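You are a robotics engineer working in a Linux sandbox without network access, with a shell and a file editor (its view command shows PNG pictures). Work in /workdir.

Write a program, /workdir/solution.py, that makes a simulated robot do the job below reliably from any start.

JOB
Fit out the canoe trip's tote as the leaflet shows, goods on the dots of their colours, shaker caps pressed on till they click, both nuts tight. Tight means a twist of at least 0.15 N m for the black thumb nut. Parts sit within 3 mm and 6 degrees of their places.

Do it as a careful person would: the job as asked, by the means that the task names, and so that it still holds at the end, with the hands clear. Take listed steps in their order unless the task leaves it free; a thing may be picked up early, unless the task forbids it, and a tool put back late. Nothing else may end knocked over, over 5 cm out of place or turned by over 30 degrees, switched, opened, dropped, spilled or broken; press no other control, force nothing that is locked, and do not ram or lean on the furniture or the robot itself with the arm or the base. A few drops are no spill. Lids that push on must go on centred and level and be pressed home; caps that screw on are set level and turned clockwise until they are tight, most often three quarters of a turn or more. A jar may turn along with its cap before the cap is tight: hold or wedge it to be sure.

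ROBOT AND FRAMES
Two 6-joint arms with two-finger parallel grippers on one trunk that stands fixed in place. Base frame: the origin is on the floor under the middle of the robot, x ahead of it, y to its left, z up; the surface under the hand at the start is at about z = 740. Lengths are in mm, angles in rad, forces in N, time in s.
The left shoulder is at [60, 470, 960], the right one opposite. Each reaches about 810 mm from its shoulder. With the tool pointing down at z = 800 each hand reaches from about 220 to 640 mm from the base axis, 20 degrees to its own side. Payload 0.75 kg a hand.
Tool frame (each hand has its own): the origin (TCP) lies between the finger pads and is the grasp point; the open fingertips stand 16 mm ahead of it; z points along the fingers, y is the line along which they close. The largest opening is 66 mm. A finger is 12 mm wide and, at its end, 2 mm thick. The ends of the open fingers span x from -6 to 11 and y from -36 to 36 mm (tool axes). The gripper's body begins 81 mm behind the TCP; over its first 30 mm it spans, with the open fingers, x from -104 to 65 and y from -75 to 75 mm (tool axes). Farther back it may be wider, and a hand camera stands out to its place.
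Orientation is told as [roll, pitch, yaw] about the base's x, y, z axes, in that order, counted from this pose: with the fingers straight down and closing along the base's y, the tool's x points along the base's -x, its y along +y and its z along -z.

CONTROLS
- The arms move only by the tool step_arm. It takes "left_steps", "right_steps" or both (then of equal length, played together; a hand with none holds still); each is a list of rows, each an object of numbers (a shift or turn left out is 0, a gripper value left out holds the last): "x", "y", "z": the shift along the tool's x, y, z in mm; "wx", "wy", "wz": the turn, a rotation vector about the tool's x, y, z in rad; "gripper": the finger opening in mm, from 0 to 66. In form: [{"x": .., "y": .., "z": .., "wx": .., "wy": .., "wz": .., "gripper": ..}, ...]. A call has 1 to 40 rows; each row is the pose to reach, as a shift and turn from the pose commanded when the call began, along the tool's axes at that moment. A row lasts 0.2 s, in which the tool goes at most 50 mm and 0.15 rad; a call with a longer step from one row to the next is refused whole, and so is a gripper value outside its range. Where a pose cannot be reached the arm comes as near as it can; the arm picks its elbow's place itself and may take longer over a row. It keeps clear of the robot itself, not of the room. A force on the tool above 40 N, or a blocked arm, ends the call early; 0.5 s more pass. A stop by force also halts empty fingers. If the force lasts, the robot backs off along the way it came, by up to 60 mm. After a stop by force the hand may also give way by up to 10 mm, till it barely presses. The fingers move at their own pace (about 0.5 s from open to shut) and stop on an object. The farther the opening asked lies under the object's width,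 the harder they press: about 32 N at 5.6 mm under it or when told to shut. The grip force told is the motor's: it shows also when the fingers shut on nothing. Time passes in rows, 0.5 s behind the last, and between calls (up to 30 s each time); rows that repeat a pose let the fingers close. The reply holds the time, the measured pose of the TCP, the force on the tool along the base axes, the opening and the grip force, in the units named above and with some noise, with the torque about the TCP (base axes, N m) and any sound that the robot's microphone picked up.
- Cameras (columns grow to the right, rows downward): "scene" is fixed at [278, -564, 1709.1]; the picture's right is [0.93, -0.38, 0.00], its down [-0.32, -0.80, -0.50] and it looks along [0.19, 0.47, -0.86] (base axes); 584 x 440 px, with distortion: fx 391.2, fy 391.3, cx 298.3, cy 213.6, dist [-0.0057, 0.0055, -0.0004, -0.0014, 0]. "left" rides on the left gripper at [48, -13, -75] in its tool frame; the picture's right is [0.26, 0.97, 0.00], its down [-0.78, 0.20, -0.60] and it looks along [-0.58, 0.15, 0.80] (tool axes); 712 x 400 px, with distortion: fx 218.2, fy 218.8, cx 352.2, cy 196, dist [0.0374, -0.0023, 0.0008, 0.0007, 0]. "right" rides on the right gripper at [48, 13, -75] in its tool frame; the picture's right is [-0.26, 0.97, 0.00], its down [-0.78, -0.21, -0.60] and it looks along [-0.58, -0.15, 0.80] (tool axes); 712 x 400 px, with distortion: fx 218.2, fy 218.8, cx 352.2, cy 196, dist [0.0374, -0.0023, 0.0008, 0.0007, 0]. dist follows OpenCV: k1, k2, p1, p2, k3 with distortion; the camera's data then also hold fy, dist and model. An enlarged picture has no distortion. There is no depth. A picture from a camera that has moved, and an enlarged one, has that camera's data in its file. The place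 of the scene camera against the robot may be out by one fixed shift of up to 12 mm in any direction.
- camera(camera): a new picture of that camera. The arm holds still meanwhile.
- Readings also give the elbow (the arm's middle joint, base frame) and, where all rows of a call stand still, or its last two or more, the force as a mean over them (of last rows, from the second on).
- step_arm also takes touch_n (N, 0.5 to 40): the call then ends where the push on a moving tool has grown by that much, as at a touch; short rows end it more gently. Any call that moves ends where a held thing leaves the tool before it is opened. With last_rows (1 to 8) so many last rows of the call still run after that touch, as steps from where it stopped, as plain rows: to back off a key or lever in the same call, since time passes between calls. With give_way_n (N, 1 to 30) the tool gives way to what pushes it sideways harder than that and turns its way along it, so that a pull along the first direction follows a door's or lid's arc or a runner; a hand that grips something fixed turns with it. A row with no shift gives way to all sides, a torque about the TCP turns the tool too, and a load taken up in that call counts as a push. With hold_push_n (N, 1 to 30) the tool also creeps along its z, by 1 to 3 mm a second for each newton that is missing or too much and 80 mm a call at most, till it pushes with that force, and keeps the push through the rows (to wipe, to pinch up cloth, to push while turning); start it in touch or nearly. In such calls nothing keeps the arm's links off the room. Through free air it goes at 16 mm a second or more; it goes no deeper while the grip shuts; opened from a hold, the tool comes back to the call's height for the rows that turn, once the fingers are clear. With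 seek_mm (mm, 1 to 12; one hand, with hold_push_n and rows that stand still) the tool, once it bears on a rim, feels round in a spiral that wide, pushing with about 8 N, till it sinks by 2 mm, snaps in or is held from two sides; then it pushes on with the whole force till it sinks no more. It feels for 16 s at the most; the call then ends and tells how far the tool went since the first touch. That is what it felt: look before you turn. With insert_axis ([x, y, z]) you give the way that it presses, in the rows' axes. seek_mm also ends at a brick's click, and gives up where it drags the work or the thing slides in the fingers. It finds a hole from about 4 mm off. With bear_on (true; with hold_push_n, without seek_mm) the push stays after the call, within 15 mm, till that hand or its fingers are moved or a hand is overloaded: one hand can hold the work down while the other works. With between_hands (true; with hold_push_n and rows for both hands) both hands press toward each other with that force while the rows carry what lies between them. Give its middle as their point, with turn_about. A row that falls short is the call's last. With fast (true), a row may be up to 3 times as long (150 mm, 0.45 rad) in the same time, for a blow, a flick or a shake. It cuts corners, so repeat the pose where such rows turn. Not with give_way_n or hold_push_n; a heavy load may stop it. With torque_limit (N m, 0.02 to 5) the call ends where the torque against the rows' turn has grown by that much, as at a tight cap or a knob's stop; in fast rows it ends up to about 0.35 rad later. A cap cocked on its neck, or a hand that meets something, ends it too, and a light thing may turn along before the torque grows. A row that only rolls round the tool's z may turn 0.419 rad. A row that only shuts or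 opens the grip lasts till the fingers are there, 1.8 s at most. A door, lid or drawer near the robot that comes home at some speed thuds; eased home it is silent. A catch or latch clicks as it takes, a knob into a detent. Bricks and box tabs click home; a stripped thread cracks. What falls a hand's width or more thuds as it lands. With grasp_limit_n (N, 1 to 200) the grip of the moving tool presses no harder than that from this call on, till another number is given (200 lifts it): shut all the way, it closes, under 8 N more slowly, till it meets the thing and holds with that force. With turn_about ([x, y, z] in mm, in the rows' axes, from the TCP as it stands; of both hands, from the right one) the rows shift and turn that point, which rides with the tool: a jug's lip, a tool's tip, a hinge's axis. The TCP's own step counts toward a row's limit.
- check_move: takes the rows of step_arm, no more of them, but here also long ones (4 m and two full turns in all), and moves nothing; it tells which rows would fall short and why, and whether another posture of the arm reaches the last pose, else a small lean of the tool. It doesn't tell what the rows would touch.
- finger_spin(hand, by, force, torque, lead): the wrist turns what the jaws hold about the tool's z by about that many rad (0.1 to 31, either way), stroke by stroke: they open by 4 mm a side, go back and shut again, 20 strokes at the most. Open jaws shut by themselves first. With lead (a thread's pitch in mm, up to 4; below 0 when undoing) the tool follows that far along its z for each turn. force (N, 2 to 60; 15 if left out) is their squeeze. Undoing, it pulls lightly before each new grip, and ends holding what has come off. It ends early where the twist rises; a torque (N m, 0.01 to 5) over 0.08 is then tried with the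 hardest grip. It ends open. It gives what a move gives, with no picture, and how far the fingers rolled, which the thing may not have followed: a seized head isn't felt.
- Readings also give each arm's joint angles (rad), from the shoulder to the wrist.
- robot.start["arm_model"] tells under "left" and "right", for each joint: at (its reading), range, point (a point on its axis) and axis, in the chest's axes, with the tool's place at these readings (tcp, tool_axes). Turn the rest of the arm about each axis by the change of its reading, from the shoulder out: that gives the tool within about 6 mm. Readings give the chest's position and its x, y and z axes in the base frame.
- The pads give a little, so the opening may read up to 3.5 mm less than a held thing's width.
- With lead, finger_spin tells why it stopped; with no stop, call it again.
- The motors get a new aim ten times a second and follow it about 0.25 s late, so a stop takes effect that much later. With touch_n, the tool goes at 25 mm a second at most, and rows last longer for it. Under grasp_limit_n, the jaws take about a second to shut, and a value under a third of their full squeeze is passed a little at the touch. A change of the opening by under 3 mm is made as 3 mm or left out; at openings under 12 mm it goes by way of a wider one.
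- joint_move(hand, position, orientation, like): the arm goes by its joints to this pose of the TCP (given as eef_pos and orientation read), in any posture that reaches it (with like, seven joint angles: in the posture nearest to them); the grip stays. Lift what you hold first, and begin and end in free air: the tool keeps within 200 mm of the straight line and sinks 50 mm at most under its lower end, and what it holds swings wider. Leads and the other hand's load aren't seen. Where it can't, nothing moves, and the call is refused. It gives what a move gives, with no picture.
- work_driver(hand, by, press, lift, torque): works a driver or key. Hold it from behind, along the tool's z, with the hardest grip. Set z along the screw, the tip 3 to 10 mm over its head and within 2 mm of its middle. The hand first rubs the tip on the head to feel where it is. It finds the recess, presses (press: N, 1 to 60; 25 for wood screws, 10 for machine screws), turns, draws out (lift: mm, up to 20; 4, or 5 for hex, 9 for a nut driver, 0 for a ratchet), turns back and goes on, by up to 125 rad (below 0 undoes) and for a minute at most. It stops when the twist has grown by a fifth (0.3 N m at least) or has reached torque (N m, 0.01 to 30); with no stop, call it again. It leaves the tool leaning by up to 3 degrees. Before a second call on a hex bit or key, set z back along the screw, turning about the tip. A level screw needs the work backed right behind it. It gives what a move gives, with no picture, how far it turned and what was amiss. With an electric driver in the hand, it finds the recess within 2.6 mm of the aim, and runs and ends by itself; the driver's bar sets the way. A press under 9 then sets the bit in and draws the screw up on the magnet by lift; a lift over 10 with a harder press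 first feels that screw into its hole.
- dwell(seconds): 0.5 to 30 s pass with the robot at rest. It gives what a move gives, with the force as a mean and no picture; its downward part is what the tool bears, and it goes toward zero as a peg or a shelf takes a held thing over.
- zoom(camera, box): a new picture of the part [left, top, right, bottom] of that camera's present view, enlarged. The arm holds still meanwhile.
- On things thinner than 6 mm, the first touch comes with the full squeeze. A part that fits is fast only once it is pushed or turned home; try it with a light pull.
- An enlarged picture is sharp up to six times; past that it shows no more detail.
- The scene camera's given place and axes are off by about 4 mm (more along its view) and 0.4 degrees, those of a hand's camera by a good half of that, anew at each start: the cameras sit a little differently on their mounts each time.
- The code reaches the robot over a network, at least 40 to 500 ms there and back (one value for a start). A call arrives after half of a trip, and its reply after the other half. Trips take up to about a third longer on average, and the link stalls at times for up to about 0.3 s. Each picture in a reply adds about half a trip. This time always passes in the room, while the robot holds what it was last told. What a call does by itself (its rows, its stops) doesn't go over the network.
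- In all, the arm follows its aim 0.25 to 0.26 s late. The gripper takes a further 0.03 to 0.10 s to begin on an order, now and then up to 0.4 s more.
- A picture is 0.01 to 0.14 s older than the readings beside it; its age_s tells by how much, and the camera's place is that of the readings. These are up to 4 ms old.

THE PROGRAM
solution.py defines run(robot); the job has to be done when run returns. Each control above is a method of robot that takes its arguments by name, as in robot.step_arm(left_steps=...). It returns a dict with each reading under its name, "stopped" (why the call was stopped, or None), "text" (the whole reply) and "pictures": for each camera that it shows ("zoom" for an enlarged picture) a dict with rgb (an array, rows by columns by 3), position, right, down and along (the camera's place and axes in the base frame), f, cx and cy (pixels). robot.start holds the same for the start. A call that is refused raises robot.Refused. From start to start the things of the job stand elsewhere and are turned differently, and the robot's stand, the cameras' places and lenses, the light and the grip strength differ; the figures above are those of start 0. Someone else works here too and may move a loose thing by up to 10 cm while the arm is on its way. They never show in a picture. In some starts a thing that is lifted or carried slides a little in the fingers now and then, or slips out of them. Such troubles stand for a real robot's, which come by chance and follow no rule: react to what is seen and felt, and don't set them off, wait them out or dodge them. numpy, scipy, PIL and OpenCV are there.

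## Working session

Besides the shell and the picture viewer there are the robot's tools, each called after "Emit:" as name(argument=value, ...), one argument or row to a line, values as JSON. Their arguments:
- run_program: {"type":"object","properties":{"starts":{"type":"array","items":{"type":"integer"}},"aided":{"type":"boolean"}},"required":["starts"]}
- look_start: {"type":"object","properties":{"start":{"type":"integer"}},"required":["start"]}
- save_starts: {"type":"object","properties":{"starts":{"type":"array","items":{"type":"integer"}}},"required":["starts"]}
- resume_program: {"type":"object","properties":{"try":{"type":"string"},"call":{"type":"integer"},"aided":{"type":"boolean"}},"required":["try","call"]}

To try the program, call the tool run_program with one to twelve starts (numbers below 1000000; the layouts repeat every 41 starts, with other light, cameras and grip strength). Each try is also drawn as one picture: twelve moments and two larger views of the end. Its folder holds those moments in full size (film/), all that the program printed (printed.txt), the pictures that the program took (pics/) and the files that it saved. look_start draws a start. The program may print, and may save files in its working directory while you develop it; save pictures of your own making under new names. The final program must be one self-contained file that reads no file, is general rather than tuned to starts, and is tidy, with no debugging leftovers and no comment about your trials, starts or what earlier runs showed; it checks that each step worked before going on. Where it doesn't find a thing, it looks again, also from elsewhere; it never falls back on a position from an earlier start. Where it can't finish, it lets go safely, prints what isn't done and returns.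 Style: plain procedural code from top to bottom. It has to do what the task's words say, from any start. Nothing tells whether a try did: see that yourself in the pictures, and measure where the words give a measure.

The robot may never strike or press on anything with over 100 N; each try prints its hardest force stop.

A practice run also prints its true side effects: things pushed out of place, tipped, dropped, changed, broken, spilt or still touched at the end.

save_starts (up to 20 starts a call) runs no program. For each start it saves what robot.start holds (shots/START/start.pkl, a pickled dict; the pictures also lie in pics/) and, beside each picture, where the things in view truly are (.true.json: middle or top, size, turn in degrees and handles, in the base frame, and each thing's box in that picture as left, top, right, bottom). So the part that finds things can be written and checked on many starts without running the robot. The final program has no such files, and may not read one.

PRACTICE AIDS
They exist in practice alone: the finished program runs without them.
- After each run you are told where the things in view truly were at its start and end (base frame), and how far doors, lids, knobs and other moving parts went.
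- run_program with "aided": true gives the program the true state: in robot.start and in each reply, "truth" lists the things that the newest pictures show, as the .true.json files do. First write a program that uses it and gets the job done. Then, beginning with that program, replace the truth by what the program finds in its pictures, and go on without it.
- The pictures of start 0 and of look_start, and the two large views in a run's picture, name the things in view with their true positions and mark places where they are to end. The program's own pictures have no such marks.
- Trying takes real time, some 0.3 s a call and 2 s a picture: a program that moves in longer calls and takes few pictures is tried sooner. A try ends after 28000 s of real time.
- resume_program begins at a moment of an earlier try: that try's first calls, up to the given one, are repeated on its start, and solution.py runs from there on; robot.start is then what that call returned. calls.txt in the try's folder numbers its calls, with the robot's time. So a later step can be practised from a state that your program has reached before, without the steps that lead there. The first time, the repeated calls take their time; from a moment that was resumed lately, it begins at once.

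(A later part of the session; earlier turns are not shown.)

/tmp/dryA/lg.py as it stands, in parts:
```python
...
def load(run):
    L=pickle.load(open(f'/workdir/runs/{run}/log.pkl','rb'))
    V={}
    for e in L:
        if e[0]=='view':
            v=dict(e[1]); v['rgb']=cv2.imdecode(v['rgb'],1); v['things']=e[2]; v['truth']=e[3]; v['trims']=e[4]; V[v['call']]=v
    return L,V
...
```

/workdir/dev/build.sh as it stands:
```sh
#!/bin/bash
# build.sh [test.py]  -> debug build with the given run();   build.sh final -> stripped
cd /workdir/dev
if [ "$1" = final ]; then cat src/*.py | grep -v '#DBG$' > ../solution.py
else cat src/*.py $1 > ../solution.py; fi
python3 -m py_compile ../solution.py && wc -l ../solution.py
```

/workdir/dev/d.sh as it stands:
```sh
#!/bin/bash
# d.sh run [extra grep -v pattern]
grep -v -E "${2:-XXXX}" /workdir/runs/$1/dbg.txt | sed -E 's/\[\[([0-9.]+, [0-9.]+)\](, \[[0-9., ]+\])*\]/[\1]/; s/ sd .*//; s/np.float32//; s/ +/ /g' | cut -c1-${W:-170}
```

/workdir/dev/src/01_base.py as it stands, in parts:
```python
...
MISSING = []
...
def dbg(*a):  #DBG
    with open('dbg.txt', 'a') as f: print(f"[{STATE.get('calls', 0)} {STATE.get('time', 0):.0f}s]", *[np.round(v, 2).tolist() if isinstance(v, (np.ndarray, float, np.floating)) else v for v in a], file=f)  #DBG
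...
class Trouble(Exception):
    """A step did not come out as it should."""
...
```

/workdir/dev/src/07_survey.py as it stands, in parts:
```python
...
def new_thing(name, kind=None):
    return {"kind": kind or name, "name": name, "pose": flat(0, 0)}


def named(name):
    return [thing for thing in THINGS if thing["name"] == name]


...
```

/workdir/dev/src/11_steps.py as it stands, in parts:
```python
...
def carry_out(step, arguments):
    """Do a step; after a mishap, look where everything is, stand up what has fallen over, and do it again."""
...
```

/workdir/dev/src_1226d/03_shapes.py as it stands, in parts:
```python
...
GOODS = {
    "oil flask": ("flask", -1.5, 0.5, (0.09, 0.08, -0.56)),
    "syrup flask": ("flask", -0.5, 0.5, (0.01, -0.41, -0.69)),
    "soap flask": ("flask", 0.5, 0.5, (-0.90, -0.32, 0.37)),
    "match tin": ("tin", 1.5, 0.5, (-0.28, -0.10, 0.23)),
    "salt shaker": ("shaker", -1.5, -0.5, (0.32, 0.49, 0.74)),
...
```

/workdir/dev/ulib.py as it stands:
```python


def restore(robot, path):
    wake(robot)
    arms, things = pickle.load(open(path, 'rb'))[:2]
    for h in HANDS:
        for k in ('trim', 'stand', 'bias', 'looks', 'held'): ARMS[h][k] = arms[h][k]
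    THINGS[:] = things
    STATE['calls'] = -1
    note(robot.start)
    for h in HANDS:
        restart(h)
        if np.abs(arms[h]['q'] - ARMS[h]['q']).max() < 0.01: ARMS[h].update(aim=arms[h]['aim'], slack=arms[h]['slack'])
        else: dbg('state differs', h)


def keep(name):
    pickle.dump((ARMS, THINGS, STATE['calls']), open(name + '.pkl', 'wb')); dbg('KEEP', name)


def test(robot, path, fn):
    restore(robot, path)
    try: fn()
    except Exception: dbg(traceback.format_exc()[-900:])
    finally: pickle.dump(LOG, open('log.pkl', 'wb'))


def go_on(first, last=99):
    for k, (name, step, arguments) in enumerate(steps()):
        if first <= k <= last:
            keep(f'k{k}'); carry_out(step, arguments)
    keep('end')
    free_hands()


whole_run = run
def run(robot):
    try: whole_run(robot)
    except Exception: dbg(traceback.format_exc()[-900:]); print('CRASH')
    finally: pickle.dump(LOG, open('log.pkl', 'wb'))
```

```bash
cd /workdir/dev; cat src/11_steps.py; ls /workdir/runs/047_start46/*.pkl /workdir/runs/047_start53/*.pkl
```

```text
# ---------------------------------------------------------------- the steps of the leaflet

STROKE = 2.3


def slot_in(thing, seat, half, mouths):
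    """Lower a divider or the bar into its guides, which begin at the heights mouths, while the other hand watches."""
    tote, (*_, width, top, high) = named("tote")[0], HOLDS[thing["kind"]]
    hand, seat = fetch(thing, tote, seat)
    P, ends = tote["pose"] @ seat, [(-half, 0, 0), (half, 0, 0)]
    turns = (0.3, -0.3, 0.0) if thing["kind"] == "long divider" else (0.0,)
    turn = next((turn for turn in turns if joints_for(hand, over(hand, P @ pose(axes=rot_z(turn)), high), -0.05) is not None), 0.0)
    travel(hand, posture(hand, over(hand, P @ pose(axes=rot_z(turn)), high)))
    marks = apply(P, [(x, 0, z) for x in np.linspace(-half - 10, half + 10, 5) for z in (mouths[-1] + 3, high + top)])
    watch(OTHER[hand], marks, P[:3, 1])

    def look():
        check_held([snap(hand, np.vstack([around(tote["pose"] @ seat, 70, 60), around(tote["pose"], 70, 60), corners_of(thing)])),
                    snap(OTHER[hand], marks, 25)], hand, tote)
        dbg('    at', off_by(thing, tote["pose"] @ seat, ends))  #DBG
        return tote["pose"] @ seat

    def slides_home():
        height = mouths[-1] - 7
        while height > 0 and off_by(thing, look(), ends)[1] < height + 4.5:
            height = height - 13 if height > 16 else -3
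            lower(hand, tote["pose"] @ seat, height, 2.0)
        if height < 0 and off_by(thing, tote["pose"] @ seat)[1] > 2:
            press(hand, apply(tool(hand), (0, 0, 10)), [10])
        return height < 0 and max(off_by(thing, look(), ends)) < 2.5

    if turn:
        glide(hand, over(hand, look(), high))
    for _ in range(6):
        glide(hand, over(hand, look(), high))
        if all(enter(hand, tote["pose"] @ seat, mouth, ends) for mouth in mouths) and slides_home():
            let_go(hand, width + 8, 40)
            thing.update(on=tote, pose=tote["pose"] @ seat)
            return
        lift(hand, high - off_by(thing, tote["pose"] @ seat)[1])
    raise Trouble(f"the {thing['name']} doesn't go in")


def put_long_divider():
    slot_in(named("long divider")[0], flat(0, 0, z=FLOOR), 133.8, [WALL - FLOOR])


def put_short_divider(number):
    """The short dividers go in from the right to the left."""
    x = (number - 1) * PITCH * np.sign(named("tote")[0]["pose"][1, 0])
    divider = next(thing for thing in named("short divider") if thing["on"] is not named("tote")[0])
    slot_in(divider, flat(x, 0, math.pi / 2, FLOOR), 67.9, [60.0, WALL - FLOOR])


def dot_of(good):
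    return pose(DOTS[list(GOODS).index(good["name"])])


def sits_on_dot(hand, good, within):
    """Look at a thing in the tote, from elsewhere if it doesn't show well; returns whether it stands on its dot."""
    tote = named("tote")[0]
    open_wide(hand)
    for attempt in range(2):
        if attempt or np.linalg.norm(tool(hand)[:3, 3] - good["pose"][:3, 3]) > 220:
            watch(hand, around(good["pose"], 25, 90) + 50 * UP, UP, 220.0 - 30 * attempt)
        views = [snap(hand, around(good["pose"], 60, 110))]
        fit_standing(views, tote)
        if fit_rider(views, good) >= 0.4:
            dbg('  on dot', good['name'], off_by(good, tote['pose'] @ dot_of(good))[0])  #DBG
            return off_by(good, tote["pose"] @ dot_of(good))[0] < within
    good["on"] = None
    raise Trouble(f"the {good['name']} doesn't show in the tote")


def put_good(name):
    """Stand one of the goods on its dot, and set it right as long as the picture shows it off."""
    tote, good = named("tote")[0], named(name)[0]
    for within in (1.5, 1.6, 1.9, 2.1):
        hand, seat = fetch(good, tote, dot_of(good))
        travel(hand, posture(hand, over(hand, tote["pose"] @ seat, 72)))
        check_held([snap(hand, np.vstack([around(tote["pose"] @ seat, 60, 60), corners_of(good)]))], hand, tote)
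        P = tote["pose"] @ seat
        glide(hand, over(hand, P, 68))
        glide(hand, over(hand, P, 15), 10.0)
        stand(hand, P, 1.1)
        leave(hand, P, tote)
        if sits_on_dot(hand, good, within):
            return
    raise Trouble(f"the {name} doesn't stay on its dot")


def put_cap(name):
    """Set the nearest cap on a shaker and press it till it snaps."""
    tote, shaker = named("tote")[0], named(name)[0]
    if shaker["kind"] == "capped shaker":
        return put_good(name)
    cap = min(named("cap"), key=lambda cap: np.linalg.norm(cap["pose"][:2, 3] - (250, 0)))
    hand, seat = fetch(cap, shaker, pose((0, 0, 76)))
    travel(hand, posture(hand, over(hand, shaker["pose"] @ seat, 35)))
    for _ in range(4):
        views = [snap(hand, np.vstack([around(shaker["pose"] @ seat, 60, 10), corners_of(cap)]))]
        check_held(views, hand, tote)
        fit_rider(views, shaker)
        P = shaker["pose"] @ seat
        glide(hand, over(hand, P, 23))
        hover(hand, P, 10, [(0, 0, 0)], 0.6)
        if lower(hand, P, -1, 3.0) < 5 and press(hand, cap["pose"][:3, 3], (14, 18, 22, 26, 30)):
            break
        glide(hand, over(hand, P, 35))
    else:
        raise Trouble(f"the cap doesn't snap onto the {name}")
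    forget(cap)
    shaker.update({"kind": "capped shaker", "in hand": cap["in hand"] @ pose(-75 * UP), "home": (shaker["pose"], tote)})
    ARMS[hand]["held"] = shaker
    P = pose(apply(tote["pose"], dot_of(shaker)[:3, 3]), P[:3, :3])
    stand(hand, P, 1.1)
    leave(hand, P, tote)
    if not sits_on_dot(hand, shaker, 1.6):
        put_good(name)


def check_goods():
    """Before the bar shuts them in, look at all goods once more and set right any that has left its dot."""
    for good in sorted((named(name)[0] for name in GOODS), key=lambda good: good["pose"][1, 3]):
        hand = nearest_hand(good["pose"])
        park(OTHER[hand])
        if not good["on"] or not sits_on_dot(hand, good, 2.1):
            put_good(good["name"])


def put_bar():
    slot_in(named("bar")[0], flat(0, 0, z=POST), STUD_X, [STUD - POST])


def twist(hand):
    """The torque with which the hand turns clockwise, friction included."""
    return -ARMS[hand]["torque"] @ tool(hand)[:3, 2]


def tighten(hand, idle):
    """Turn on in small steps, far enough for the pads to bite on the nut's facets; returns the highest twist."""
    twists = [0.0]
    while len(twists) < 15 and twists[-1] < 0.28 and SIDE[hand] * ARMS[hand]["aim"][5] > -2.85:
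        roll(hand, 0.05, 0.03)
        twists.append(twist(hand) - idle)
    dbg('    twists', np.array(twists[1:]), idle)  #DBG
    return max(twists)


def stroke(hand):
    """How far the wrist may still turn clockwise in this stroke."""
    return STROKE + SIDE[hand] * ARMS[hand]["aim"][5]


def turn_nut(hand, idles):
    """Turn the nut in the fingers through a stroke with the wrist alone; returns whether it got tight."""
    while stroke(hand) > 0.1:
        went = roll(hand, min(stroke(hand), 1.7), 0.15, torque_limit=0.1)
        dbg('    turned', stroke(hand), went, twist(hand), apply(tool(hand), (0, 0, 10)) - STATE['P'][:3, 3], ARMS[hand]['width'])  #DBG
        if ARMS[hand]["width"] < 22:
            return False
        if went and twist(hand) < np.median(idles) + 0.08:
            idles.append(twist(hand))
        else:
            highest = tighten(hand, np.median(idles))
            if highest > 0.13:
                return highest > 0.21
    return False


def stud_seat(side):
    """The seat of the nut on the left (1) or right (-1) stud."""
    return flat(side * STUD_X * np.sign(named("tote")[0]["pose"][1, 0]), 0, z=POST + 16)


def start_nut(side):
    """Set a nut on a stud and give it a first turn, so that the thread holds it."""
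    tote = named("tote")[0]
    nut = max((nut for nut in named("nut") if "side" not in nut), key=lambda nut: side * nut["pose"][1, 3])
    hand, seat = fetch(nut, tote, stud_seat(side))
    seat = seat @ pose(axes=rot_z(STROKE - SIDE[hand] * posture(hand, over(hand, tote["pose"] @ seat, 30))[5]))
    for _ in range(4):
        T = over(hand, tote["pose"] @ seat, 30)
        aside = joints_for(hand, T @ pose((-28, 0, 0)))
        travel(hand, posture(hand, T) if aside is None else aside)
        check_held([snap(hand, np.vstack([around(tote["pose"] @ seat, 45, 10), corners_of(nut)]))], hand, tote)
        P = tote["pose"] @ seat
        glide(hand, over(hand, P, 25))
        hover(hand, P, 11, [(0, 0, 0)], 0.5)
        lower(hand, P, 2.5, 3.0)
        roll(hand, stroke(hand), 0.15)
        shows = fit_held([snap(hand, np.vstack([around(P, 45, 10), corners_of(nut)]))], hand, tote) >= 0.4
        aside, height = off_by(nut, tote["pose"] @ seat)
        dbg('  started', aside, height)  #DBG
        if shows and aside < 1.8 and height < 7.5:
            let_go(hand, 40, 30)
            nut.update(on=tote, side=side, pose=tote["pose"] @ seat @ pose(height * UP))
            return
        roll(hand, stroke(hand) - 2 * STROKE, 0.3)
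        lift(hand, 20)
    raise Trouble("the nut doesn't start on its stud")


def nut_height(hand, nut, seat):
    """Look at a nut on its stud; returns how high it stands over its seat."""
    tote = named("tote")[0]
    open_wide(hand)
    views = [snap(hand, around(tote["pose"] @ seat, 45, 22))]
    fit_standing(views, tote)
    nut["pose"] = tote["pose"] @ seat @ pose(off_by(nut, tote["pose"] @ seat)[1] * UP)
    share = overall(fit(views, [nut], [loose(nut, (0.5, 0.5, 2.5))]))
    dbg('  nut height', share, apply(inverse(tote["pose"] @ seat), nut["pose"][:3, 3]))  #DBG
    if share < 0.35:
        raise Trouble("the nut doesn't show on its stud")
    return off_by(nut, tote["pose"] @ seat)[1]


def tighten_nut(side):
    """Run a nut down stroke by stroke; the fingers stay over the bar, and go up while the wrist turns back."""
    tote, seat = named("tote")[0], stud_seat(side)
    nut = next(nut for nut in named("nut") if nut.get("side") == side)
    hand = nearest_hand(nut["pose"])
    travel(hand, posture(hand, pose(apply(tote["pose"] @ seat, 50 * UP), pointing_down(outward(hand, nut["pose"])))))
    idles, tight = [0.07], 0
    for _ in range(14):
        roll(hand, stroke(hand) - STROKE - 2.75, 0.4)
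        height = nut_height(hand, nut, seat)
        place = apply(tote["pose"] @ seat, (22.5 + 0.7 * height) * UP)
        STATE['P'] = tote["pose"] @ seat  #DBG
        settle(hand, pose(place, pointing_down(yaw_of(tool(hand)) + math.pi)), [(0, 0, 10)], 1.0)
        close_on(hand, 27.3)
        tight = tight + 1 if turn_nut(hand, idles) else 0
        let_go(hand, OPEN, 25)
        if tight >= 2 and nut_height(hand, nut, seat) < 2.5:
            return
    raise Trouble("the nut doesn't get tight")


# ---------------------------------------------------------------- the job

def steps():
    """The steps in the leaflet's order, as (what it is for, function, arguments)."""
    inner_first = sorted(GOODS, key=lambda name: (-GOODS[name][2], abs(GOODS[name][1])))
    return ([("the tote's place", arrange, ()), ("the long divider", put_long_divider, ())]
            + [(f"short divider {number + 1}", put_short_divider, (number,)) for number in range(3)]
            + [(f"the {name}", put_good, (name,)) for name in inner_first]
            + [(f"the {name}'s cap", put_cap, (name,)) for name in inner_first[4:]]
            + [("the check of the goods", check_goods, ()), ("the bar", put_bar, ())]
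            + [(f"{doing} the {name} nut", step, (SIDE[name],))
               for doing, step in (("starting", start_nut), ("tightening", tighten_nut)) for name in HANDS[::-1]])


def carry_out(step, arguments):
    """Do a step; after a mishap, look where everything is, stand up what has fallen over, and do it again."""
    for attempt in range(6):
        try:
            if attempt:
                free_hands()
                find_again()
                for thing in filter(lies, loose_things()):
                    stand_up(thing)
            return step(*arguments)
        except (Trouble, STATE["robot"].Refused) as trouble:
            print(f"Mishap: {trouble}.")
            dbg('TROUBLE', trouble, [f.name for f in traceback.extract_tb(trouble.__traceback__)]); keep(f'trouble{STATE["calls"] - 1}')  #DBG
    raise Trouble("a step keeps failing")


def run(robot):
    wake(robot)
    to_do = steps()
    try:
        find_tote_and_calibrate()
        find_all()
        while to_do:
            keep(f'k{len(steps()) - len(to_do)}')  #DBG
            carry_out(*to_do[0][1:])
            to_do.pop(0)
    except Exception as trouble:
        dbg(traceback.format_exc()[-900:])  #DBG
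        print(f"Stopped: {trouble}. Not done: " + ", ".join(name for name, *_ in to_do) + ".")
    try:
        free_hands()
    except Exception as trouble:
        dbg(traceback.format_exc()[-900:])  #DBG
        print(f"The hands aren't drawn back: {trouble}.")
/workdir/runs/047_start46/k0.pkl
/workdir/runs/047_start46/k1.pkl
/workdir/runs/047_start46/k2.pkl
/workdir/runs/047_start46/k3.pkl
/workdir/runs/047_start46/k4.pkl
/workdir/runs/047_start46/k5.pkl
/workdir/runs/047_start46/k6.pkl
/workdir/runs/047_start46/k7.pkl
/workdir/runs/047_start46/k8.pkl
/workdir/runs/047_start46/log.pkl
/workdir/runs/047_start46/trouble361.pkl
/workdir/runs/047_start46/trouble415.pkl
/workdir/runs/047_start46/trouble465.pkl
/workdir/runs/047_start46/trouble513.pkl
/workdir/runs/047_start46/trouble561.pkl
/workdir/runs/047_start46/trouble609.pkl
/workdir/runs/047_start53/k0.pkl
/workdir/runs/047_start53/k1.pkl
/workdir/runs/047_start53/k2.pkl
/workdir/runs/047_start53/k3.pkl
/workdir/runs/047_start53/k4.pkl
/workdir/runs/047_start53/k5.pkl
/workdir/runs/047_start53/k6.pkl
/workdir/runs/047_start53/k7.pkl
/workdir/runs/047_start53/log.pkl
/workdir/runs/047_start53/trouble304.pkl
/workdir/runs/047_start53/trouble386.pkl
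/workdir/runs/047_start53/trouble514.pkl
/workdir/runs/047_start53/trouble640.pkl
/workdir/runs/047_start53/trouble766.pkl
/workdir/runs/047_start53/trouble892.pkl
```

```bash
cd /workdir/dev; cat > u52.py <<'E'

def go():
    first = [True]
    def step():
        if first: first.clear(); raise Trouble('test')
    for n in GOODS:
        if not named(n):
            MISSING.append(dict(new_thing(n, GOODS[n][0]), **{'in hand': np.eye(4)})); dbg('missing', n)
    carry_out(step, ())
    go_on(7, 9)
def run(robot):
    paths = ['/workdir/runs/047_start46/trouble415.pkl', '/workdir/runs/047_start53/trouble304.pkl']
    now = np.r_[robot.start['left_eef_pos'], robot.start['right_eef_pos']]
    def miss(p):
        arms = pickle.load(open(p, 'rb'))[0]
        return np.abs(np.r_[arms['left']['read'][:3, 3], arms['right']['read'][:3, 3]] - now).sum()
    test(robot, min(paths, key=miss), go)
E
./build.sh "ulib.py u52.py"; python3 - <<'E'
import pickle
for p in ['/workdir/runs/047_start46/trouble415.pkl', '/workdir/runs/047_start53/trouble304.pkl']:
    a,t=pickle.load(open(p,'rb'))[:2]; print([x['name'] for x in t], [a[h]['held'] for h in a])
E
```

```text
2499 ../solution.py
['tote', 'long divider', 'short divider', 'short divider', 'short divider', 'table', 'leaflet', 'rack', 'syrup flask', 'oil flask', 'soap flask', 'bar', 'salt shaker', 'cinnamon shaker', 'chili shaker', 'pepper shaker', 'match tin', 'cap', 'cap', 'cap', 'cap', 'nut', 'nut'] [None, {'kind': 'tin', 'name': 'match tin', 'pose': array([[ 9.99853750e-01,  1.16598443e-02, -1.25110486e-02,
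         6.02078164e+02],
       [-1.19552493e-02,  9.99645195e-01, -2.38024418e-02,
        -4.48731868e+02],
       [ 1.22290769e-02,  2.39485334e-02,  9.99638393e-01,
         8.07918171e+02],
       [ 0.00000000e+00,  0.00000000e+00,  0.00000000e+00,
         1.00000000e+00]]), 'on': None, 'in hand': array([[-8.63562421e-01, -3.11357278e-03, -5.04232339e-01,
         3.36308879e+01],
       [ 9.97175027e-04,  9.99968436e-01, -7.88247218e-03,
         5.24859649e-01],
       [ 5.04240966e-01, -7.30981465e-03, -8.63532058e-01,
         6.49099099e+01],
       [ 0.00000000e+00,  0.00000000e+00,  0.00000000e+00,
         1.00000000e+00]]), 'home': (array([[ 9.40863091e-01, -3.38786350e-01,  6.73415246e-04,
         6.76348836e+02],
       [ 3.38785317e-01,  9.40862805e-01,  1.30074176e-03,
        -1.61889952e+02],
       [-1.07426491e-03, -9.95676711e-04,  9.99998927e-01,
         7.40149998e+02],
       [ 0.00000000e+00,  0.00000000e+00,  0.00000000e+00,
         1.00000000e+00]]), None)}]
['tote', 'long divider', 'short divider', 'short divider', 'short divider', 'table', 'leaflet', 'rack', 'bar', 'syrup flask', 'soap flask', 'oil flask', 'chili shaker', 'cinnamon shaker', 'salt shaker', 'match tin', 'cap', 'cap', 'cap', 'cap', 'nut', 'nut', 'pepper shaker'] [None, {'kind': 'flask', 'name': 'oil flask', 'pose': array([[ 7.56651860e-01, -6.53022080e-01, -3.22509742e-02,
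         5.06639641e+02],
       [ 6.53735573e-01,  7.56418693e-01,  2.14607030e-02,
        -4.06493564e-01],
       [ 1.03809268e-02, -3.73218900e-02,  9.99249375e-01,
         8.08317698e+02],
       [ 0.00000000e+00,  0.00000000e+00,  0.00000000e+00,
         1.00000000e+00]]), 'on': None, 'in hand': array([[-9.50481172e-01,  4.23043726e-03, -3.10753351e-01,
         2.20876294e+01],
       [ 5.10301582e-03,  9.99984990e-01, -1.99497993e-03,
         1.25313515e-01],
       [ 3.10740247e-01, -3.48197013e-03, -9.50488493e-01,
         7.05781821e+01],
       [ 0.00000000e+00,  0.00000000e+00,  0.00000000e+00,
         1.00000000e+00]]), 'home': (array([[ 9.99999530e-01, -8.32496450e-07,  9.69898152e-04,
         6.39963788e+02],
       [-8.32499363e-07,  9.99998527e-01,  1.71666911e-03,
        -4.07221926e+02],
       [-9.69898152e-04, -1.71666911e-03,  9.99998056e-01,
         7.40953903e+02],
       [ 0.00000000e+00,  0.00000000e+00,  0.00000000e+00,
         1.00000000e+00]]), None)}]
```

Emit:
resume_program(
  try="047_start46",
  call=416,
)

```text
start 46: the program ran to its end; ended at 1259 s after 222 calls; force stops 0; side effects: none; picture: runs/048_start46/film.png
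truly, at the start (base frame, mm): plywood tote middle [434.0, 13.0, 828.0], turned -91.0 degrees; long divider middle [420.0, 270.0, 778.0], turned 0.0 degrees; short divider middle [420.0, 310.0, 778.0], turned 0.0 degrees; short divider middle [420.0, 350.0, 778.0], turned 0.0 degrees; short divider middle [420.0, 390.0, 778.0], turned 0.0 degrees; salt shaker middle [401.0, -217.0, 782.0], turned -54.0 degrees; pepper shaker middle [553.0, -86.0, 782.0], turned -93.0 degrees; cinnamon shaker middle [518.0, -247.0, 782.0], turned 142.0 degrees; chili shaker middle [538.0, -366.0, 782.0], turned -115.0 degrees; oil flask middle [452.0, -449.0, 797.0], turned 132.0 degrees; syrup flask middle [454.0, -371.0, 797.0], turned -1.0 degrees; soap flask middle [375.0, -331.0, 797.0], turned -53.0 degrees; match tin middle [693.0, -174.0, 787.0], turned 122.0 degrees; carrying bar middle [290.0, 41.0, 748.0], turned 88.0 degrees; shaker cap middle [298.0, -173.0, 747.0], turned -76.0 degrees; shaker cap middle [283.0, -355.0, 747.0], turned -48.0 degrees
truly, at the end (base frame, mm): plywood tote middle [365.0, 52.0, 828.0], turned -77.0 degrees; long divider middle [365.0, 52.0, 779.0], turned -77.0 degrees; short divider middle [379.0, -12.0, 779.0], turned 13.0 degrees; short divider middle [365.0, 52.0, 779.0], turned 13.0 degrees; short divider middle [350.0, 116.0, 779.0], turned 13.0 degrees; salt shaker middle [401.0, -217.0, 782.0], turned -54.0 degrees; pepper shaker middle [325.0, 77.0, 791.0], turned -70.0 degrees; cinnamon shaker middle [518.0, -247.0, 782.0], turned 142.0 degrees; chili shaker middle [538.0, -366.0, 782.0], turned -115.0 degrees; oil flask middle [375.0, 156.0, 806.0], turned 34.0 degrees; syrup flask middle [389.0, 91.0, 806.0], turned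 11.0 degrees; soap flask middle [405.0, 28.0, 806.0], turned -21.0 degrees; match tin middle [419.0, -37.0, 796.0], turned 122.0 degrees; carrying bar middle [404.0, 452.0, 748.0], turned 180.0 degrees; shaker cap middle [298.0, -173.0, 747.0], turned -76.0 degrees; shaker cap middle [283.0, -355.0, 747.0], turned -48.0 degrees
Mishap: test.
Mishap: the oil flask doesn't go down.
```

Emit:
resume_program(
  try="047_start53",
  call=305,
)

```text
start 53: the program ran to its end; ended at 997 s after 234 calls; force stops 0; side effects: none; picture: runs/049_start53/film.png
truly, at the start (base frame, mm): plywood tote middle [469.0, 68.0, 828.0], turned -87.0 degrees; long divider middle [470.0, 270.0, 778.0], turned 0.0 degrees; short divider middle [470.0, 310.0, 778.0], turned 0.0 degrees; short divider middle [470.0, 350.0, 778.0], turned 0.0 degrees; short divider middle [470.0, 390.0, 778.0], turned 0.0 degrees; salt shaker middle [697.0, -292.0, 782.0], turned 139.0 degrees; pepper shaker middle [502.0, -137.0, 782.0], turned -18.0 degrees; cinnamon shaker middle [527.0, -345.0, 782.0], turned 1.0 degrees; chili shaker middle [430.0, -216.0, 782.0], turned -42.0 degrees; oil flask middle [640.0, -405.0, 797.0], turned -147.0 degrees; syrup flask middle [621.0, -91.0, 797.0], turned 72.0 degrees; soap flask middle [612.0, -181.0, 797.0], turned 87.0 degrees; match tin middle [602.0, 29.0, 787.0], turned -30.0 degrees; carrying bar middle [334.0, 13.0, 748.0], turned -85.0 degrees; shaker cap middle [353.0, -206.0, 747.0], turned -79.0 degrees; shaker cap middle [424.0, -332.0, 747.0], turned -65.0 degrees
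truly, at the end (base frame, mm): plywood tote middle [371.0, 45.0, 828.0], turned -90.0 degrees; long divider middle [371.0, 45.0, 779.0], turned -90.0 degrees; short divider middle [371.0, -21.0, 779.0], turned 0.0 degrees; short divider middle [372.0, 45.0, 779.0], turned 0.0 degrees; short divider middle [371.0, 111.0, 779.0], turned 0.0 degrees; salt shaker middle [697.0, -292.0, 782.0], turned 139.0 degrees; pepper shaker middle [502.0, -137.0, 782.0], turned -18.0 degrees; cinnamon shaker middle [527.0, -345.0, 782.0], turned 1.0 degrees; chili shaker middle [430.0, -216.0, 782.0], turned -42.0 degrees; oil flask middle [592.0, -22.0, 765.0], turned -106.0 degrees; syrup flask middle [405.0, 78.0, 806.0], turned 111.0 degrees; soap flask middle [405.0, 11.0, 806.0], turned 116.0 degrees; match tin middle [602.0, 29.0, 787.0], turned -30.0 degrees; carrying bar middle [457.0, 526.0, 748.0], turned 0.0 degrees; shaker cap middle [353.0, -206.0, 747.0], turned -79.0 degrees; shaker cap middle [424.0, -332.0, 747.0], turned -65.0 degrees
Mishap: test.
Mishap: no hand can stand the oil flask up.
Mishap: no hand can stand the oil flask up.
Mishap: no hand can stand the oil flask up.
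Mishap: no hand can stand the oil flask up.
Mishap: no hand can stand the oil flask up.
```

```bash
cd /workdir/dev; W=200 ./d.sh 048_start46 "zzzz" | head -70; echo; W=200 ./d.sh 049_start53 "search\|either" | head -30
```

```text
[0 823s] TROUBLE test ['carry_out', 'step']
[0 823s] KEEP trouble-1
[46 884s] search bar 0.0 [0.7300000190734863]
[46 884s] search shaker 0.0 [0.7400000095367432, 0.699999988079071, 0.699999988079071, 0.6200000047683716]
[46 884s] search tin 0.0 []
[46 884s] search tin 9.0 []
[46 884s] search cap 0.0 [0.7799999713897705, 0.7699999809265137, 0.75, 0.7200000286102295]
[46 884s] search nut 0.0 [0.6800000071525574, 0.6499999761581421]
[46 884s] either way match tin 0.2 other 0.19 [234.49, 166.41] [0.01, 1.0] 0.25
[46 884s] either way match tin 0.74 other 0.56 [673.63, -427.55] [0.95, 0.32] 0.08
[46 884s] either way match tin 0.21 other 0.16 [232.79, -175.29] [-0.0, -1.0] 0.25
[46 884s] either way match tin 0.3 other 0.23 [235.31, 631.16] [0.01, 1.0] 0.24
[46 884s] either way match tin 0.27 other 0.24 [250.69, 644.14] [-1.0, 0.01] 0.23
[46 884s] either way match tin 0.18 other 0.18 [289.83, -27.8] [0.2, -0.98] 0.13
[46 884s] either way match tin 0.22 other 0.21 [290.41, -13.8] [-0.22, 0.98] 0.14
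[48 917s] either way match tin 0.69 other 0.64 [672.37, -428.05] [0.94, 0.34] 0.13
[48 917s] stand up match tin right 0.39 102.0 [617.39, -407.48, 764.0]
[50 921s] fit match tin 0.61 287 moved [0.62, 0.39, 0.66, 0.08, -0.12, -0.0]
[55 931s] settle right 4 0.25 [-0.36]
[56 933s] gripped match tin 45.1 [0.31, -0.56, 0.59, -0.11, -0.01, -0.21]
[59 942s] held match tin [0.66, 286.0] 0.0 slid [-0.17, 0.23, 0.53, -0.01, -0.75, -0.04] base [-0.17, 0.23, 0.53, -0.01, -0.75, -0.04]
[61 947s] settle right 2 0.49 [-0.69]
[62 949s] lower -3 [0.69, 0.04, 0.01, -0.18, -0.0, 0.03] [0.8, 0.1, 3.0]
[64 952s] stand up match tin right 1.71 42.0 [599.36, -401.33, 740.0]
[67 960s] fit match tin 0.75 292 moved [-1.4, 0.29, 0.96, 0.11, 0.07, 0.0]
[70 966s] settle right 2 0.69 [0.13]
[71 969s] gripped match tin 45.1 [0.29, -0.44, -0.29, 0.17, -0.07, -0.19]
[75 980s] held match tin [0.86, 237.0] 0.0 slid [-0.4, 0.12, 0.26, -0.23, -0.33, -0.2] base [-0.4, 0.12, 0.26, -0.23, -0.33, -0.2]
[76 983s] settle right 1 0.28 [-0.75]
[77 985s] lower -3 [-1.88, -1.41, 0.07, -0.35, 0.38, 0.09] [0.3, 0.8, 4.3]
[79 988s] KEEP k7
[79 988s] plan oil flask left 0.15 6.0 False [370.46, 154.56, 748.83]
[83 999s] fit tote 0.75 1144 moved [-0.46, -0.25, 0.55, 0.05, 0.07, 0.02]
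[83 999s] rider oil flask 0.79 [-0.05, -0.25, 0.27]
[87 1007s] settle left 2 0.57 [-0.69]
[88 1009s] gripped oil flask 47.5 [0.33, 0.23, 0.93, -0.31, -0.04, -0.03]
[91 1012s] held oil flask [0.89, 298.0] 0.84 slid [0.18, -0.05, 0.48, -0.02, 0.15, -0.0] base [-0.22, -0.19, 0.56, -0.07, 0.02, -0.04]
[107 1044s] settle left 14 1.7 [3.33]
[108 1045s] lower -2.5 [2.89, 1.63, 5.92, 0.5, -0.23, -0.13] [-4.8, 5.2, 29.8]
[108 1045s] TROUBLE the oil flask doesn't go down ['carry_out', 'put_good', 'stand']
[108 1045s] KEEP trouble107
[109 1045s] held oil flask [0.84, 325.0] 0.0 slid [-0.26, -0.08, 5.22, 1.04, 1.33, 0.08] base [-0.26, -0.08, 5.22, 1.04, 1.33, 0.08]
[112 1058s] held oil flask [0.8, 321.0] 0.0 slid [-0.04, 0.03, 0.14, 0.03, 0.12, 0.0] base [-0.04, 0.03, 0.14, 0.03, 0.12, 0.0]
[113 1061s] settle left 1 0.43 [-0.28]
[114 1063s] lower -3 [0.05, 0.43, -0.16, 0.09, -0.13, -0.27] [-0.3, 0.7, 6.6]
[161 1128s] search bar 0.0 [0.7200000286102295]
[161 1128s] search shaker 0.0 [0.7400000095367432, 0.7099999785423279, 0.699999988079071, 0.6000000238418579]
[161 1128s] search tin 0.0 [0.6899999976158142]
[161 1128s] search cap 0.0 [0.7699999809265137, 0.7699999809265137, 0.75, 0.7300000190734863]
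[161 1128s] search nut 0.0 [0.6899999976158142, 0.6499999761581421]
[161 1128s] plan oil flask left 0.17 6.0 False [370.45, 154.3, 748.8]
[163 1141s] fit tote 0.56 1166 moved [-0.29, 0.08, 0.33, -0.12, -0.17, -0.02]
[163 1141s] rider oil flask 0.8 [-0.77, 0.62, 0.84]
[167 1148s] settle left 2 0.46 [-0.05]
[168 1156s] gripped oil flask 47.7 [-0.09, -1.01, 1.62, -0.18, 0.49, 0.1]
[171 1159s] held oil flask [0.89, 297.0] 0.84 slid [0.21, -0.05, 0.47, -0.58, -0.01, -0.07] base [-0.16, 0.12, 0.47, -0.06, -0.01, -0.01]
[174 1164s] settle left 1 0.6 [-0.92]
[175 1166s] lower -2.5 [-0.18, 0.05, 0.79, 0.09, -0.12, -0.19] [-1.3, 1.8, 7.1]
[179 1171s] fit tote 0.84 1263 moved [-0.05, -0.19, 0.92, 0.06, -0.04, -0.04]
[179 1171s] rider oil flask 0.77 [-0.21, 0.1, 0.59]
[179 1171s] on dot oil flask 0.32
[179 1171s] KEEP k8
[179 1171s] plan match tin right 0.17 6.0 False [413.54, -38.49, 750.02]
[182 1180s] fit match tin 0.71 233 moved [0.68, 0.43, -0.79, 0.01, -0.04, 0.0]
[186 1188s] settle right 3 0.13 [1.12]
[187 1190s] gripped match tin 45.3 [-0.12, 0.4, -0.43, 0.07, -0.1, -0.1]
[190 1199s] held match tin [0.88, 248.0] 0.82 slid [-0.01, 0.1, -0.57, 0.24, 0.14, 0.03] base [0.02, 0.32, -0.04, -0.09, 0.1, 0.06]
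[194 1207s] settle right 2 0.25 [-0.67]
[195 1208s] lower -2.5 [-0.19, 0.05, 0.53, 0.06, 0.14, 0.05] [2.4, 2.9, 8.2]
[199 1213s] fit tote 0.82 1190 moved [-0.09, 0.06, -0.16, -0.12, -0.07, -0.03]

[0 542s] TROUBLE test ['carry_out', 'step']
[0 542s] KEEP trouble-1
[48 602s] search bar 0.0 [0.75]
[48 602s] search flask 0.0 []
[48 602s] search flask 9.0 []
[48 602s] search shaker 0.0 [0.74, 0.7, 0.64, 0.63]
[48 602s] search tin 0.0 [0.6899999976158142]
[48 602s] search cap 0.0 [0.7900000214576721, 0.7599999904632568, 0.7599999904632568, 0.75]
[48 602s] search nut 0.0 [0.699999988079071, 0.6800000071525574]
[48 602s] either way oil flask 0.73 other 0.5 [594.66, -23.79] [0.96, -0.28] 0.4
[48 602s] either way oil flask 0.33 other 0.23 [540.75, 481.7] [-1.0, 0.01] 0.75
[48 602s] either way oil flask 0.34 other 0.17 [283.58, -527.8] [0.0, -1.0] 0.77
[48 602s] either way oil flask 0.23 other 0.18 [286.43, 430.37] [-0.0, -1.0] 0.79
[48 602s] either way oil flask 0.24 other 0.18 [286.47, 452.14] [-0.0, -1.0] 0.82
[50 636s] either way oil flask 0.63 other 0.53 [593.49, -23.93] [0.96, -0.27] 0.45
[50 636s] TROUBLE no hand can stand the oil flask up ['carry_out', 'stand_up', 'righting_plan']
[50 636s] KEEP trouble49
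[94 692s] search bar 0.0 [0.7400000095367432]
[94 692s] search flask 0.0 []
[94 692s] search flask 9.0 []
[94 692s] search shaker 0.0 [0.75, 0.71, 0.64, 0.62]
[94 692s] search tin 0.0 [0.699999988079071]
[94 692s] search cap 0.0 [0.7900000214576721, 0.7599999904632568, 0.75, 0.75]
[94 692s] search nut 0.0 [0.7099999785423279, 0.6800000071525574]
[94 692s] either way oil flask 0.74 other 0.5 [594.4, -23.92] [0.96, -0.28] 0.34
[94 692s] either way oil flask 0.34 other 0.23 [538.19, 481.5] [-1.0, 0.01] 0.75
[94 692s] either way oil flask 0.24 other 0.18 [286.67, 440.83] [-0.0, -1.0] 0.79
[94 692s] either way oil flask 0.24 other 0.16 [286.67, 440.8] [-0.0, -1.0] 0.79
[94 692s] either way oil flask 0.32 other 0.15 [283.83, -528.03] [0.0, -1.0] 0.77
[96 726s] either way oil flask 0.75 other 0.69 [593.64, -23.88] [0.96, -0.27] 0.39
```

```bash
cd /workdir/dev; cat src/08_plan.py; sed -n 1,160p src/10_arrange.py
```

```text
# ---------------------------------------------------------------- choosing grips

# For each kind: the places along it and the heights at which the fingers may pinch it, its width there, its top,
# and how high over its seat in the tote it is clear of all around.
HOLDS = {
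    "long divider": ((-46, -33, -20, 20, 33, 46), (42,), 5.0, 60.0, 58.0),
    "short divider": ((-44, -36, -28, -21, 21, 28, 36, 44), (42, 49), 5.0, 60.0, 75.0),
    "bar": ((-80, -50, -25, 0, 25, 50, 80), (9.5,), 24.0, 16.0, 41.0),
    "flask": ((0,), (66, 76), 48.6, 114.0, 72.0),
    "tin": ((0,), (66, 76), 46.6, 95.0, 72.0),
    "shaker": ((0,), (60, 67), 47.8, 84.0, 72.0),
    "capped shaker": ((0,), (60, 67, 80), 47.8, 89.0, 72.0),
    "cap": ((0,), (10,), 47.6, 14.0, 35.0),
    "nut": ((0,), (11,), 27.3, 14.4, 30.0),
}
LEANS = np.radians([0, 6, 12, 18, 24, 30, 36, 42, 48, 51, 54, 57, 60, 63, 66])


def grip_at(x, z, lean, aside=1.5, cant=0.0):
    """The tool's pose in a thing's frame when the ends of the fingers pinch the point (x, 0, z)."""
    return pose((x, 0, z), rot_x(cant) @ pointing_down(0.0, lean)) @ pose((-aside, 0, -10))


def grips_of(kind, sideways=False):
    """The ways to hold a kind of thing, with their costs, the best first; the bar may be held canted where it is hemmed in.

    A good that lies, and is to be laid down again, is held sideways.
    """
    places, heights, middle = HOLDS[kind][0], (45, 25, 65) if sideways else HOLDS[kind][1], sideways * math.pi / 2
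    grips = []
    for lean in np.unique([s * (middle + t * LEANS) for s in (-1, 1) for t in (-1, 1)]):
        for x in places:
            for z in heights:
                for cant in (0.0, -0.2, 0.2) if kind == "bar" and abs(lean) < 0.5 else (0.0,):
                    low = max(z, 2.0 + 6.5 * math.cos(lean) + 7 * abs(math.sin(lean))) + 12 * abs(cant)
                    grips.append((((abs(lean) - middle) / 0.6) ** 2 + (x / 90) ** 2 + abs(z - heights[0]) / 100 + 10 * abs(cant),
                                  grip_at(x, low, lean, 0.0 if kind == "nut" else 1.5, cant)))
    return sorted(grips, key=lambda grip: grip[0])


def site(thing, P, base, among=None):
    """A place on the table or on a base where a thing is taken or left; the fingers go straight up and down by rise."""
    _, heights, width, top, high = HOLDS[thing["kind"]]
    snug = base is not None and base["kind"] != "rack"
    others = all_but(among or THINGS, thing)
    return {"thing": thing, "pose": P, "base": base, "stances": {}, "level": [],
            "opening": min(OPEN, width + (7 if snug else 20 if thing["kind"] in ROUND else 12)),
            "rise": high if snug else max(30.0, top - heights[0] + 22),
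            "solids": solids_of(others), "finger solids": solids_of(all_but(others, *named("table")))}


def source_of(thing):
    return site(thing, thing["pose"], thing.get("on"))


def seat_site(thing, base, seat, among=None):
    """The place where a thing is to end; it has to get there in a hand that isn't canted, a nut in an upright one."""
    return dict(site(thing, base["pose"] @ seat, base, among), level=[0, 1] if thing["kind"] == "nut" else [1])


def room_at(place, hand, q):
    parts = arm_parts(hand, q, place["opening"])
    room = min(room_for(parts[2:3], place["solids"]), off_base(hand, q) - 4)
    return room if room < 0 else min(room, room_for(parts[:2], place["finger solids"]) + 2.5)


def stances(place, hand, grip):
    """The turns of the thing about its upright at which this hand can work at the place with this grip, and their costs."""
    key = hand, grip.tobytes()
    if key not in place["stances"]:
        found = place["stances"][key] = []
        turns = np.arange(0, 360, 10 if place["thing"]["kind"] in ROUND and not lies(place) else 180)
        for turn in np.radians(() if (np.abs(grip[2, place["level"]]) > 0.01).any() else turns):
            P = place["pose"] @ pose(axes=rot_z(turn))
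            T = P @ grip
            if np.linalg.norm(apply(T, (0, 0, -WRIST_TO_TCP)) - SHOULDER[hand]) > 620 or lies(place) and T[2, 2] > -0.66:
                continue
            q, top = joints_for(hand, T, 0.08), joints_for(hand, shifted(T, place["rise"] * UP), 0.02)
            room = -1 if q is None or top is None or np.abs(q - top).max() > 0.9 else room_at(place, hand, q)
            if room > 4.5:
                cost = (0.08 * max(0.0, 11 - room) + 0.02 * q[5] ** 2 + 0.03 * q[3] ** 2
                        + 2 * max(0.0, 0.62 - top[2]) + 10 * max(0.0, q[1] - 1.13))
                found.append({"cost": cost, "pose": P, "q": q})
    return place["stances"][key]


def best_carry(source, target, limit=9.0, hands=HANDS):
    """The best hand, grip and stances for carrying a thing from one place to another; None if there is none."""
    best = None
    for cost, grip in grips_of(source["thing"]["kind"], lies(target)):
        for hand in hands:
            if cost < limit and stances(source, hand, grip):
                for b in stances(target, hand, grip):
                    for a in stances(source, hand, grip):
                        total = cost + a["cost"] + b["cost"] + 0.03 * (a["q"][5] - b["q"][5]) ** 2
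                        if total < limit:
                            limit, best = total, {"cost": total, "hand": hand, "grip": grip, "from": a, "to": b, "onto": target}
    return best


def can_take(thing, *without):
    """Whether a hand can lift the thing from where it is, if need be with some others gone."""
    place = site(thing, thing["pose"], thing.get("on"), all_but(THINGS, *without))
    return best_carry(place, place) is not None


def free_spots(thing):
    """Poses on the table where the thing would stand well clear of all others."""
    table, skin_points = named("table")[0]["pose"], skin_of(thing)
    yaws, room = ((0.0,), 24) if thing["kind"] in ROUND else (np.radians(range(0, 180, 30)), 16)
    solids = solids_of(all_but(THINGS, thing, *named("table")))
    spots = [table @ flat(x, y, yaw, 0.0) for x in range(45, 420, 25) for y in range(-575, 576, 25) for yaw in yaws]
    return [flat(*P[:2, 3], yaw_of(P)) for P in spots
            if on_table(apply(P, skin_points), 15, 430) and gap(apply(P, skin_points), solids) > room]


def perches():
    """Flat tops in the tote, on which a cap or a nut may wait for the other hand."""
    tops = {"capped shaker": (0,), "tin": (0,), "bar": (-50, 0, 50)}
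    return [pose(apply(rider["pose"], (x, 0, HOLDS[rider["kind"]][3])))
            for rider in riders_of(named("tote")[0]) for x in tops.get(rider["kind"], ())]


def on_table(points, near, far):
    """Whether the points lie over the table, between these distances from its front edge."""
    x, y, _ = apply(inverse(named("table")[0]["pose"]), points).T
    return x.min() > near and x.max() < far and np.abs(y).max() < 625


def nearest_hand(P):
    return "left" if P[1, 3] > 0 else "right"


def beyond(hand, P):
    """How far a place lies outside the ring in which the hand works upright."""
    distance = np.linalg.norm((P[:3, 3] - SHOULDER[hand])[:2])
    return max(0.0, distance - 555, 330 - distance)


def relay(source, spots, target, hand, limit):
    """The best carry to one of the first spots from which the hand goes on to the target, or lifts the thing if there is none."""
    best, tried = None, []
    for P in spots:
        if len(tried) < 12 and all(np.linalg.norm(P[:3, 3] - other[:3, 3]) > 45 for other in tried):
            tried.append(P)
            spot = site(source["thing"], P, named("tote")[0] if P[2, 3] > TABLE + WALL else None)
            onward = best_carry(spot, target or spot, limit, [hand])
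            there = onward and best_carry(source, spot, (limit - onward["cost"]) / 0.6)
            if there:
                limit, best = 0.6 * there["cost"] + onward["cost"], there
    return best


def next_carry(thing, target):
    """The next carry toward a place: right to it, or to a spot on the table from which the hands manage better."""
    source = source_of(thing)
    direct, first, second = best_carry(source, target), best_carry(source, source), best_carry(target, target)
    if thing["kind"] not in ROUND or not first or not second or direct and direct["cost"] < 0.6 * first["cost"] + second["cost"] + 1:
        return direct
    slack = beyond(first["hand"], source["pose"])
    spots = free_spots(thing) + (perches() if thing["kind"] in ("cap", "nut") else [])
    spots.sort(key=lambda P: 2 * beyond(second["hand"], P) + max(0.0, beyond(first["hand"], P) - slack)
               + 0.1 * np.linalg.norm(P[:3, 3] - source["pose"][:3, 3]))
    shared = sorted(spots, key=lambda P: sum(beyond(hand, P) ** 2 for hand in HANDS))
    return (relay(source, spots, target, second["hand"], direct["cost"] - 0.8 if direct else 9.0) or direct
            or relay(source, shared, None, second["hand"], 9.0))


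# ---------------------------------------------------------------- bringing the tote within reach

LOW = ("bar", "cap", "nut")


def off_tote(points, W):
    """How far the points stay from the tote at W, seen from above."""
    x, y, _ = np.abs(apply(inverse(W), points)).T
    return np.minimum(np.hypot(np.maximum(x - 139.5, 0), np.maximum(y - 73.5, 0)),
                      np.hypot(np.maximum(x - 153.5, 0), np.maximum(y - 13, 0))).min()


def in_the_way(thing, P, stops, spare=0.0):
    """Whether the thing at P would be touched by the tote on its way, or lie too near it for the hand in the end."""
    points = apply(P, skin_of(thing))
    return (any(off_tote(points, W) < 14 + spare for W in stops[1:])
            or thing["kind"] in LOW and off_tote([P[:3, 3]], stops[-1]) < 66 + spare)


def stops_to(W):
    return [between(named("tote")[0]["pose"], W, t) for t in np.linspace(0, 1, 8)]


def blockers_of(stops):
    return [thing for thing in loose_things() if in_the_way(thing, thing["pose"], stops)]


def drag_grip(stops):
    """The hand and the grip on a long wall with which the tote can be slid through the stops; None if there are none."""
    tote = named("tote")[0]
    solids = solids_of(all_but(THINGS, tote, *blockers_of(stops)))
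    choices = [(lean, x, y, turn) for lean in np.radians(range(-30, 31, 10)) for x in (-95, -45, -20, 20, 45, 95)
               for y in (-68.5, 68.5) for turn in (0.0, math.pi)]
    for lean, x, y, turn in sorted(choices, key=lambda choice: choice[0] ** 2 + (choice[1] / 250) ** 2):
        grip = flat(x, y, turn, 0.0) @ grip_at(0, 40, lean)
        if gap(apply(grip, skin_of({"kind": "left palm"})), solids_of([dict(tote, pose=np.eye(4))])) < 8:
            continue
        for hand in HANDS:
            tools = [shifted(stops[0] @ grip, 60 * UP)] + [W @ grip for W in stops] + [shifted(stops[-1] @ grip, 60 * UP)]
            path = [joints_for(hand, T, 0.08) for T in tools]
            if (all(q is not None for q in path) and np.abs(np.diff(path, axis=0)).max() < 0.8
                    and all(min(room_for(arm_parts(hand, q, 30.0)[:3], solids), off_base(hand, q)) > 8 for q in path)):
                return hand, grip
    return None


def work_cost(W, sources, limit):
    """How awkward the hardest steps would be with the tote a little beyond W; more than limit if they can't be done."""
    tote = dict(named("tote")[0], pose=shifted(W, (6, 0, 0)))
    goods = [{"kind": kind, "pose": tote["pose"] @ pose(dot)} for (kind, *_), dot in zip(GOODS.values(), DOTS)]
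    around_it = [tote] + named("leaflet")
    jobs = [("nut", flat(x, 0, 0, POST + 16)) for x in (-STUD_X, STUD_X)]
    jobs += [("short divider", flat(-np.sign(W[1, 0]) * PITCH, 0, math.pi / 2, FLOOR)), ("long divider", flat(0, 0, 0, FLOOR))]
    targets = [seat_site({"kind": kind}, tote, seat, around_it) for kind, seat in jobs + [("bar", flat(0, 0, 0, POST))]]
    targets += [seat_site(good, tote, pose(dot), around_it + goods) for good, dot in zip(goods, DOTS) if dot[1] * W[0, 1] > 0]
    total = 0.0
    for target in targets:
        plan = best_carry(sources.get(target["thing"]["kind"], target), target, limit - total)
        if plan is None:
            return limit + 1
        total += plan["cost"]
    return total


def work_place():
    """The pose for the tote that makes the job easiest, counting the trouble of getting it there."""
    now, edge_x = named("tote")[0]["pose"], named("table")[0]["pose"][0, 3]
    square = math.copysign(math.pi / 2, yaw_of(now))
    fixed = np.vstack([apply(thing["pose"], skin_of(thing)) for thing in named("rack") + named("leaflet") + named("long divider")])
    sources = {name: source_of(named(name)[0]) for name in ("long divider", "short divider")}
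    places = [flat(edge_x + x, y, square + turn) for x in range(95, 270, 20) for y in range(-70, 111, 20)
              for turn in np.radians((0, -12, -24, 12))]
    choices = [(0.4 * len(blockers_of(stops_to(now))), now)]
    for W in places:
        studs = apply(W, [(-STUD_X, 0, 0), (STUD_X, 0, 0)])
        if (max(min(np.linalg.norm((stud - SHOULDER[hand])[:2]) for hand in HANDS) for stud in studs) < 550
                and on_table(apply(W, skin_of({"kind": "tote"})), 15, 430)):
            stops = stops_to(W)
            if all(off_tote(fixed, stop) > 10 for stop in stops[2:]):
                choices.append((0.5 + 0.4 * len(blockers_of(stops)) + np.linalg.norm(W[:3, 3] - now[:3, 3]) / 1000, W))
    limit, best = 9.0, None
    for bother, W in sorted(choices, key=lambda choice: choice[0] + np.linalg.norm(choice[1][:2, 3] - (390, 50)) / 100):
        cost = bother + work_cost(W, sources, limit - bother) if bother < limit else limit
        if cost < limit and (W is now or drag_grip(stops_to(W))):
            limit, best = cost, W
    if best is None:
        raise Trouble("there is no place for the tote where the hands reach all of it")
    dbg('work place', len(choices), limit, best[:2, 3], math.degrees(yaw_of(best)), best is now)  #DBG
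    return best


def aside_plan(thing, stops, neighbours):
    """The best carry of a thing to a free spot out of the tote's way and far from the neighbours."""
    source, among = source_of(thing), [dict(named("tote")[0], pose=stops[-1])]
    target = seat_site(thing, among[0], flat(0, 0, z=POST), among)
    spots = [P for P in free_spots(thing) if not in_the_way(thing, P, stops, 8.0)
             and all(np.linalg.norm(P[:3, 3] - other["pose"][:3, 3]) > 250 for other in neighbours)]
    spots.sort(key=lambda P: np.linalg.norm(P[:3, 3] - thing["pose"][:3, 3]) + 5 * min(beyond(hand, P) for hand in HANDS))
    best, limit = None, 6.0
    for number, P in enumerate(spots[:80]):
        spot = site(thing, P, None)
        plan = best_carry(source, spot, limit - 0.02 * number)
        onward = plan and (best_carry(spot, target, limit - plan["cost"]) if thing["kind"] == "bar" else {"cost": 0.0})
        if onward:
            best, limit = plan, plan["cost"] + onward["cost"] + 0.02 * number
    if best is None:
        raise Trouble(f"there is no room to put the {thing['name']} aside")
    return best


def move_aside(thing, stops, *neighbours):
    plan = aside_plan(thing, stops, neighbours)
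    dbg('aside', thing['name'], plan['hand'], plan['cost'], six(plan['grip']), six(plan['to']['pose']))  #DBG
    take(thing, plan)
    set_down(plan["hand"], plan["to"]["pose"], None)


def drag_tote(W):
    """Slide the tote over the table to W by one of its long walls."""
    tote = named("tote")[0]
    found = drag_grip(stops_to(W))
    if found is None:
        raise Trouble("no hand can slide the tote")
    hand, grip = found
    dbg('drag', hand, six(grip))  #DBG
    grasp(tote, hand, grip, 30.0, 60.0, 10.0)
    path = [posture(hand, over(hand, stop, 1.5)) for stop in stops_to(W)]
    went = sweep(hand, path, 8.0) and sweep(hand, path[-1:], 4.0) and sweep(hand, path[-1:], 4.0)
    level(tote)
    dbg('   dragged to', six(inverse(W) @ tote['pose']), ARMS[hand]['force'])  #DBG
    let_go(hand, 36.0, 60.0)
    if not went:
        raise Trouble("the tote doesn't slide")
    watch(hand, apply(tote["pose"], DOTS), 0 * UP)
    view = snap(hand, corners_of(tote))
    which, places = find_dots(view, tote["pose"][:3, 3], 50, yaw_of(tote["pose"]) + np.radians(range(-24, 25, 4)))
    if len(which) >= 4:
        tote["pose"] = laid_on(DOTS[which], places)
    fit_standing([view], tote)
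    dbg('   is at', six(inverse(W) @ tote['pose']))  #DBG


def arrange():
    """Bring the tote to where the hands reach all of it, and move aside what is in its way."""
    tote, W = named("tote")[0], work_place()
    for _ in range(10):
        goal = tote["pose"] if off_by(tote, W, [(-STUD_X, 0, 0), (STUD_X, 0, 0)])[0] < 10 else W
        blockers = blockers_of(stops_to(goal))
        hemmed = next((thing for thing in blockers if not can_take(thing)), None)
        if hemmed:
            goal = tote["pose"] @ pose((0, -math.copysign(20, apply(inverse(tote["pose"]), hemmed["pose"][:3, 3])[1]), 0))
            blockers = [thing for thing in blockers_of(stops_to(goal)) if off_tote(corners_of(thing), goal) < 6]
        if blockers:
            move_aside(blockers[0], stops_to(goal))
        elif goal is tote["pose"]:
            return
        else:
            drag_tote(goal)
```

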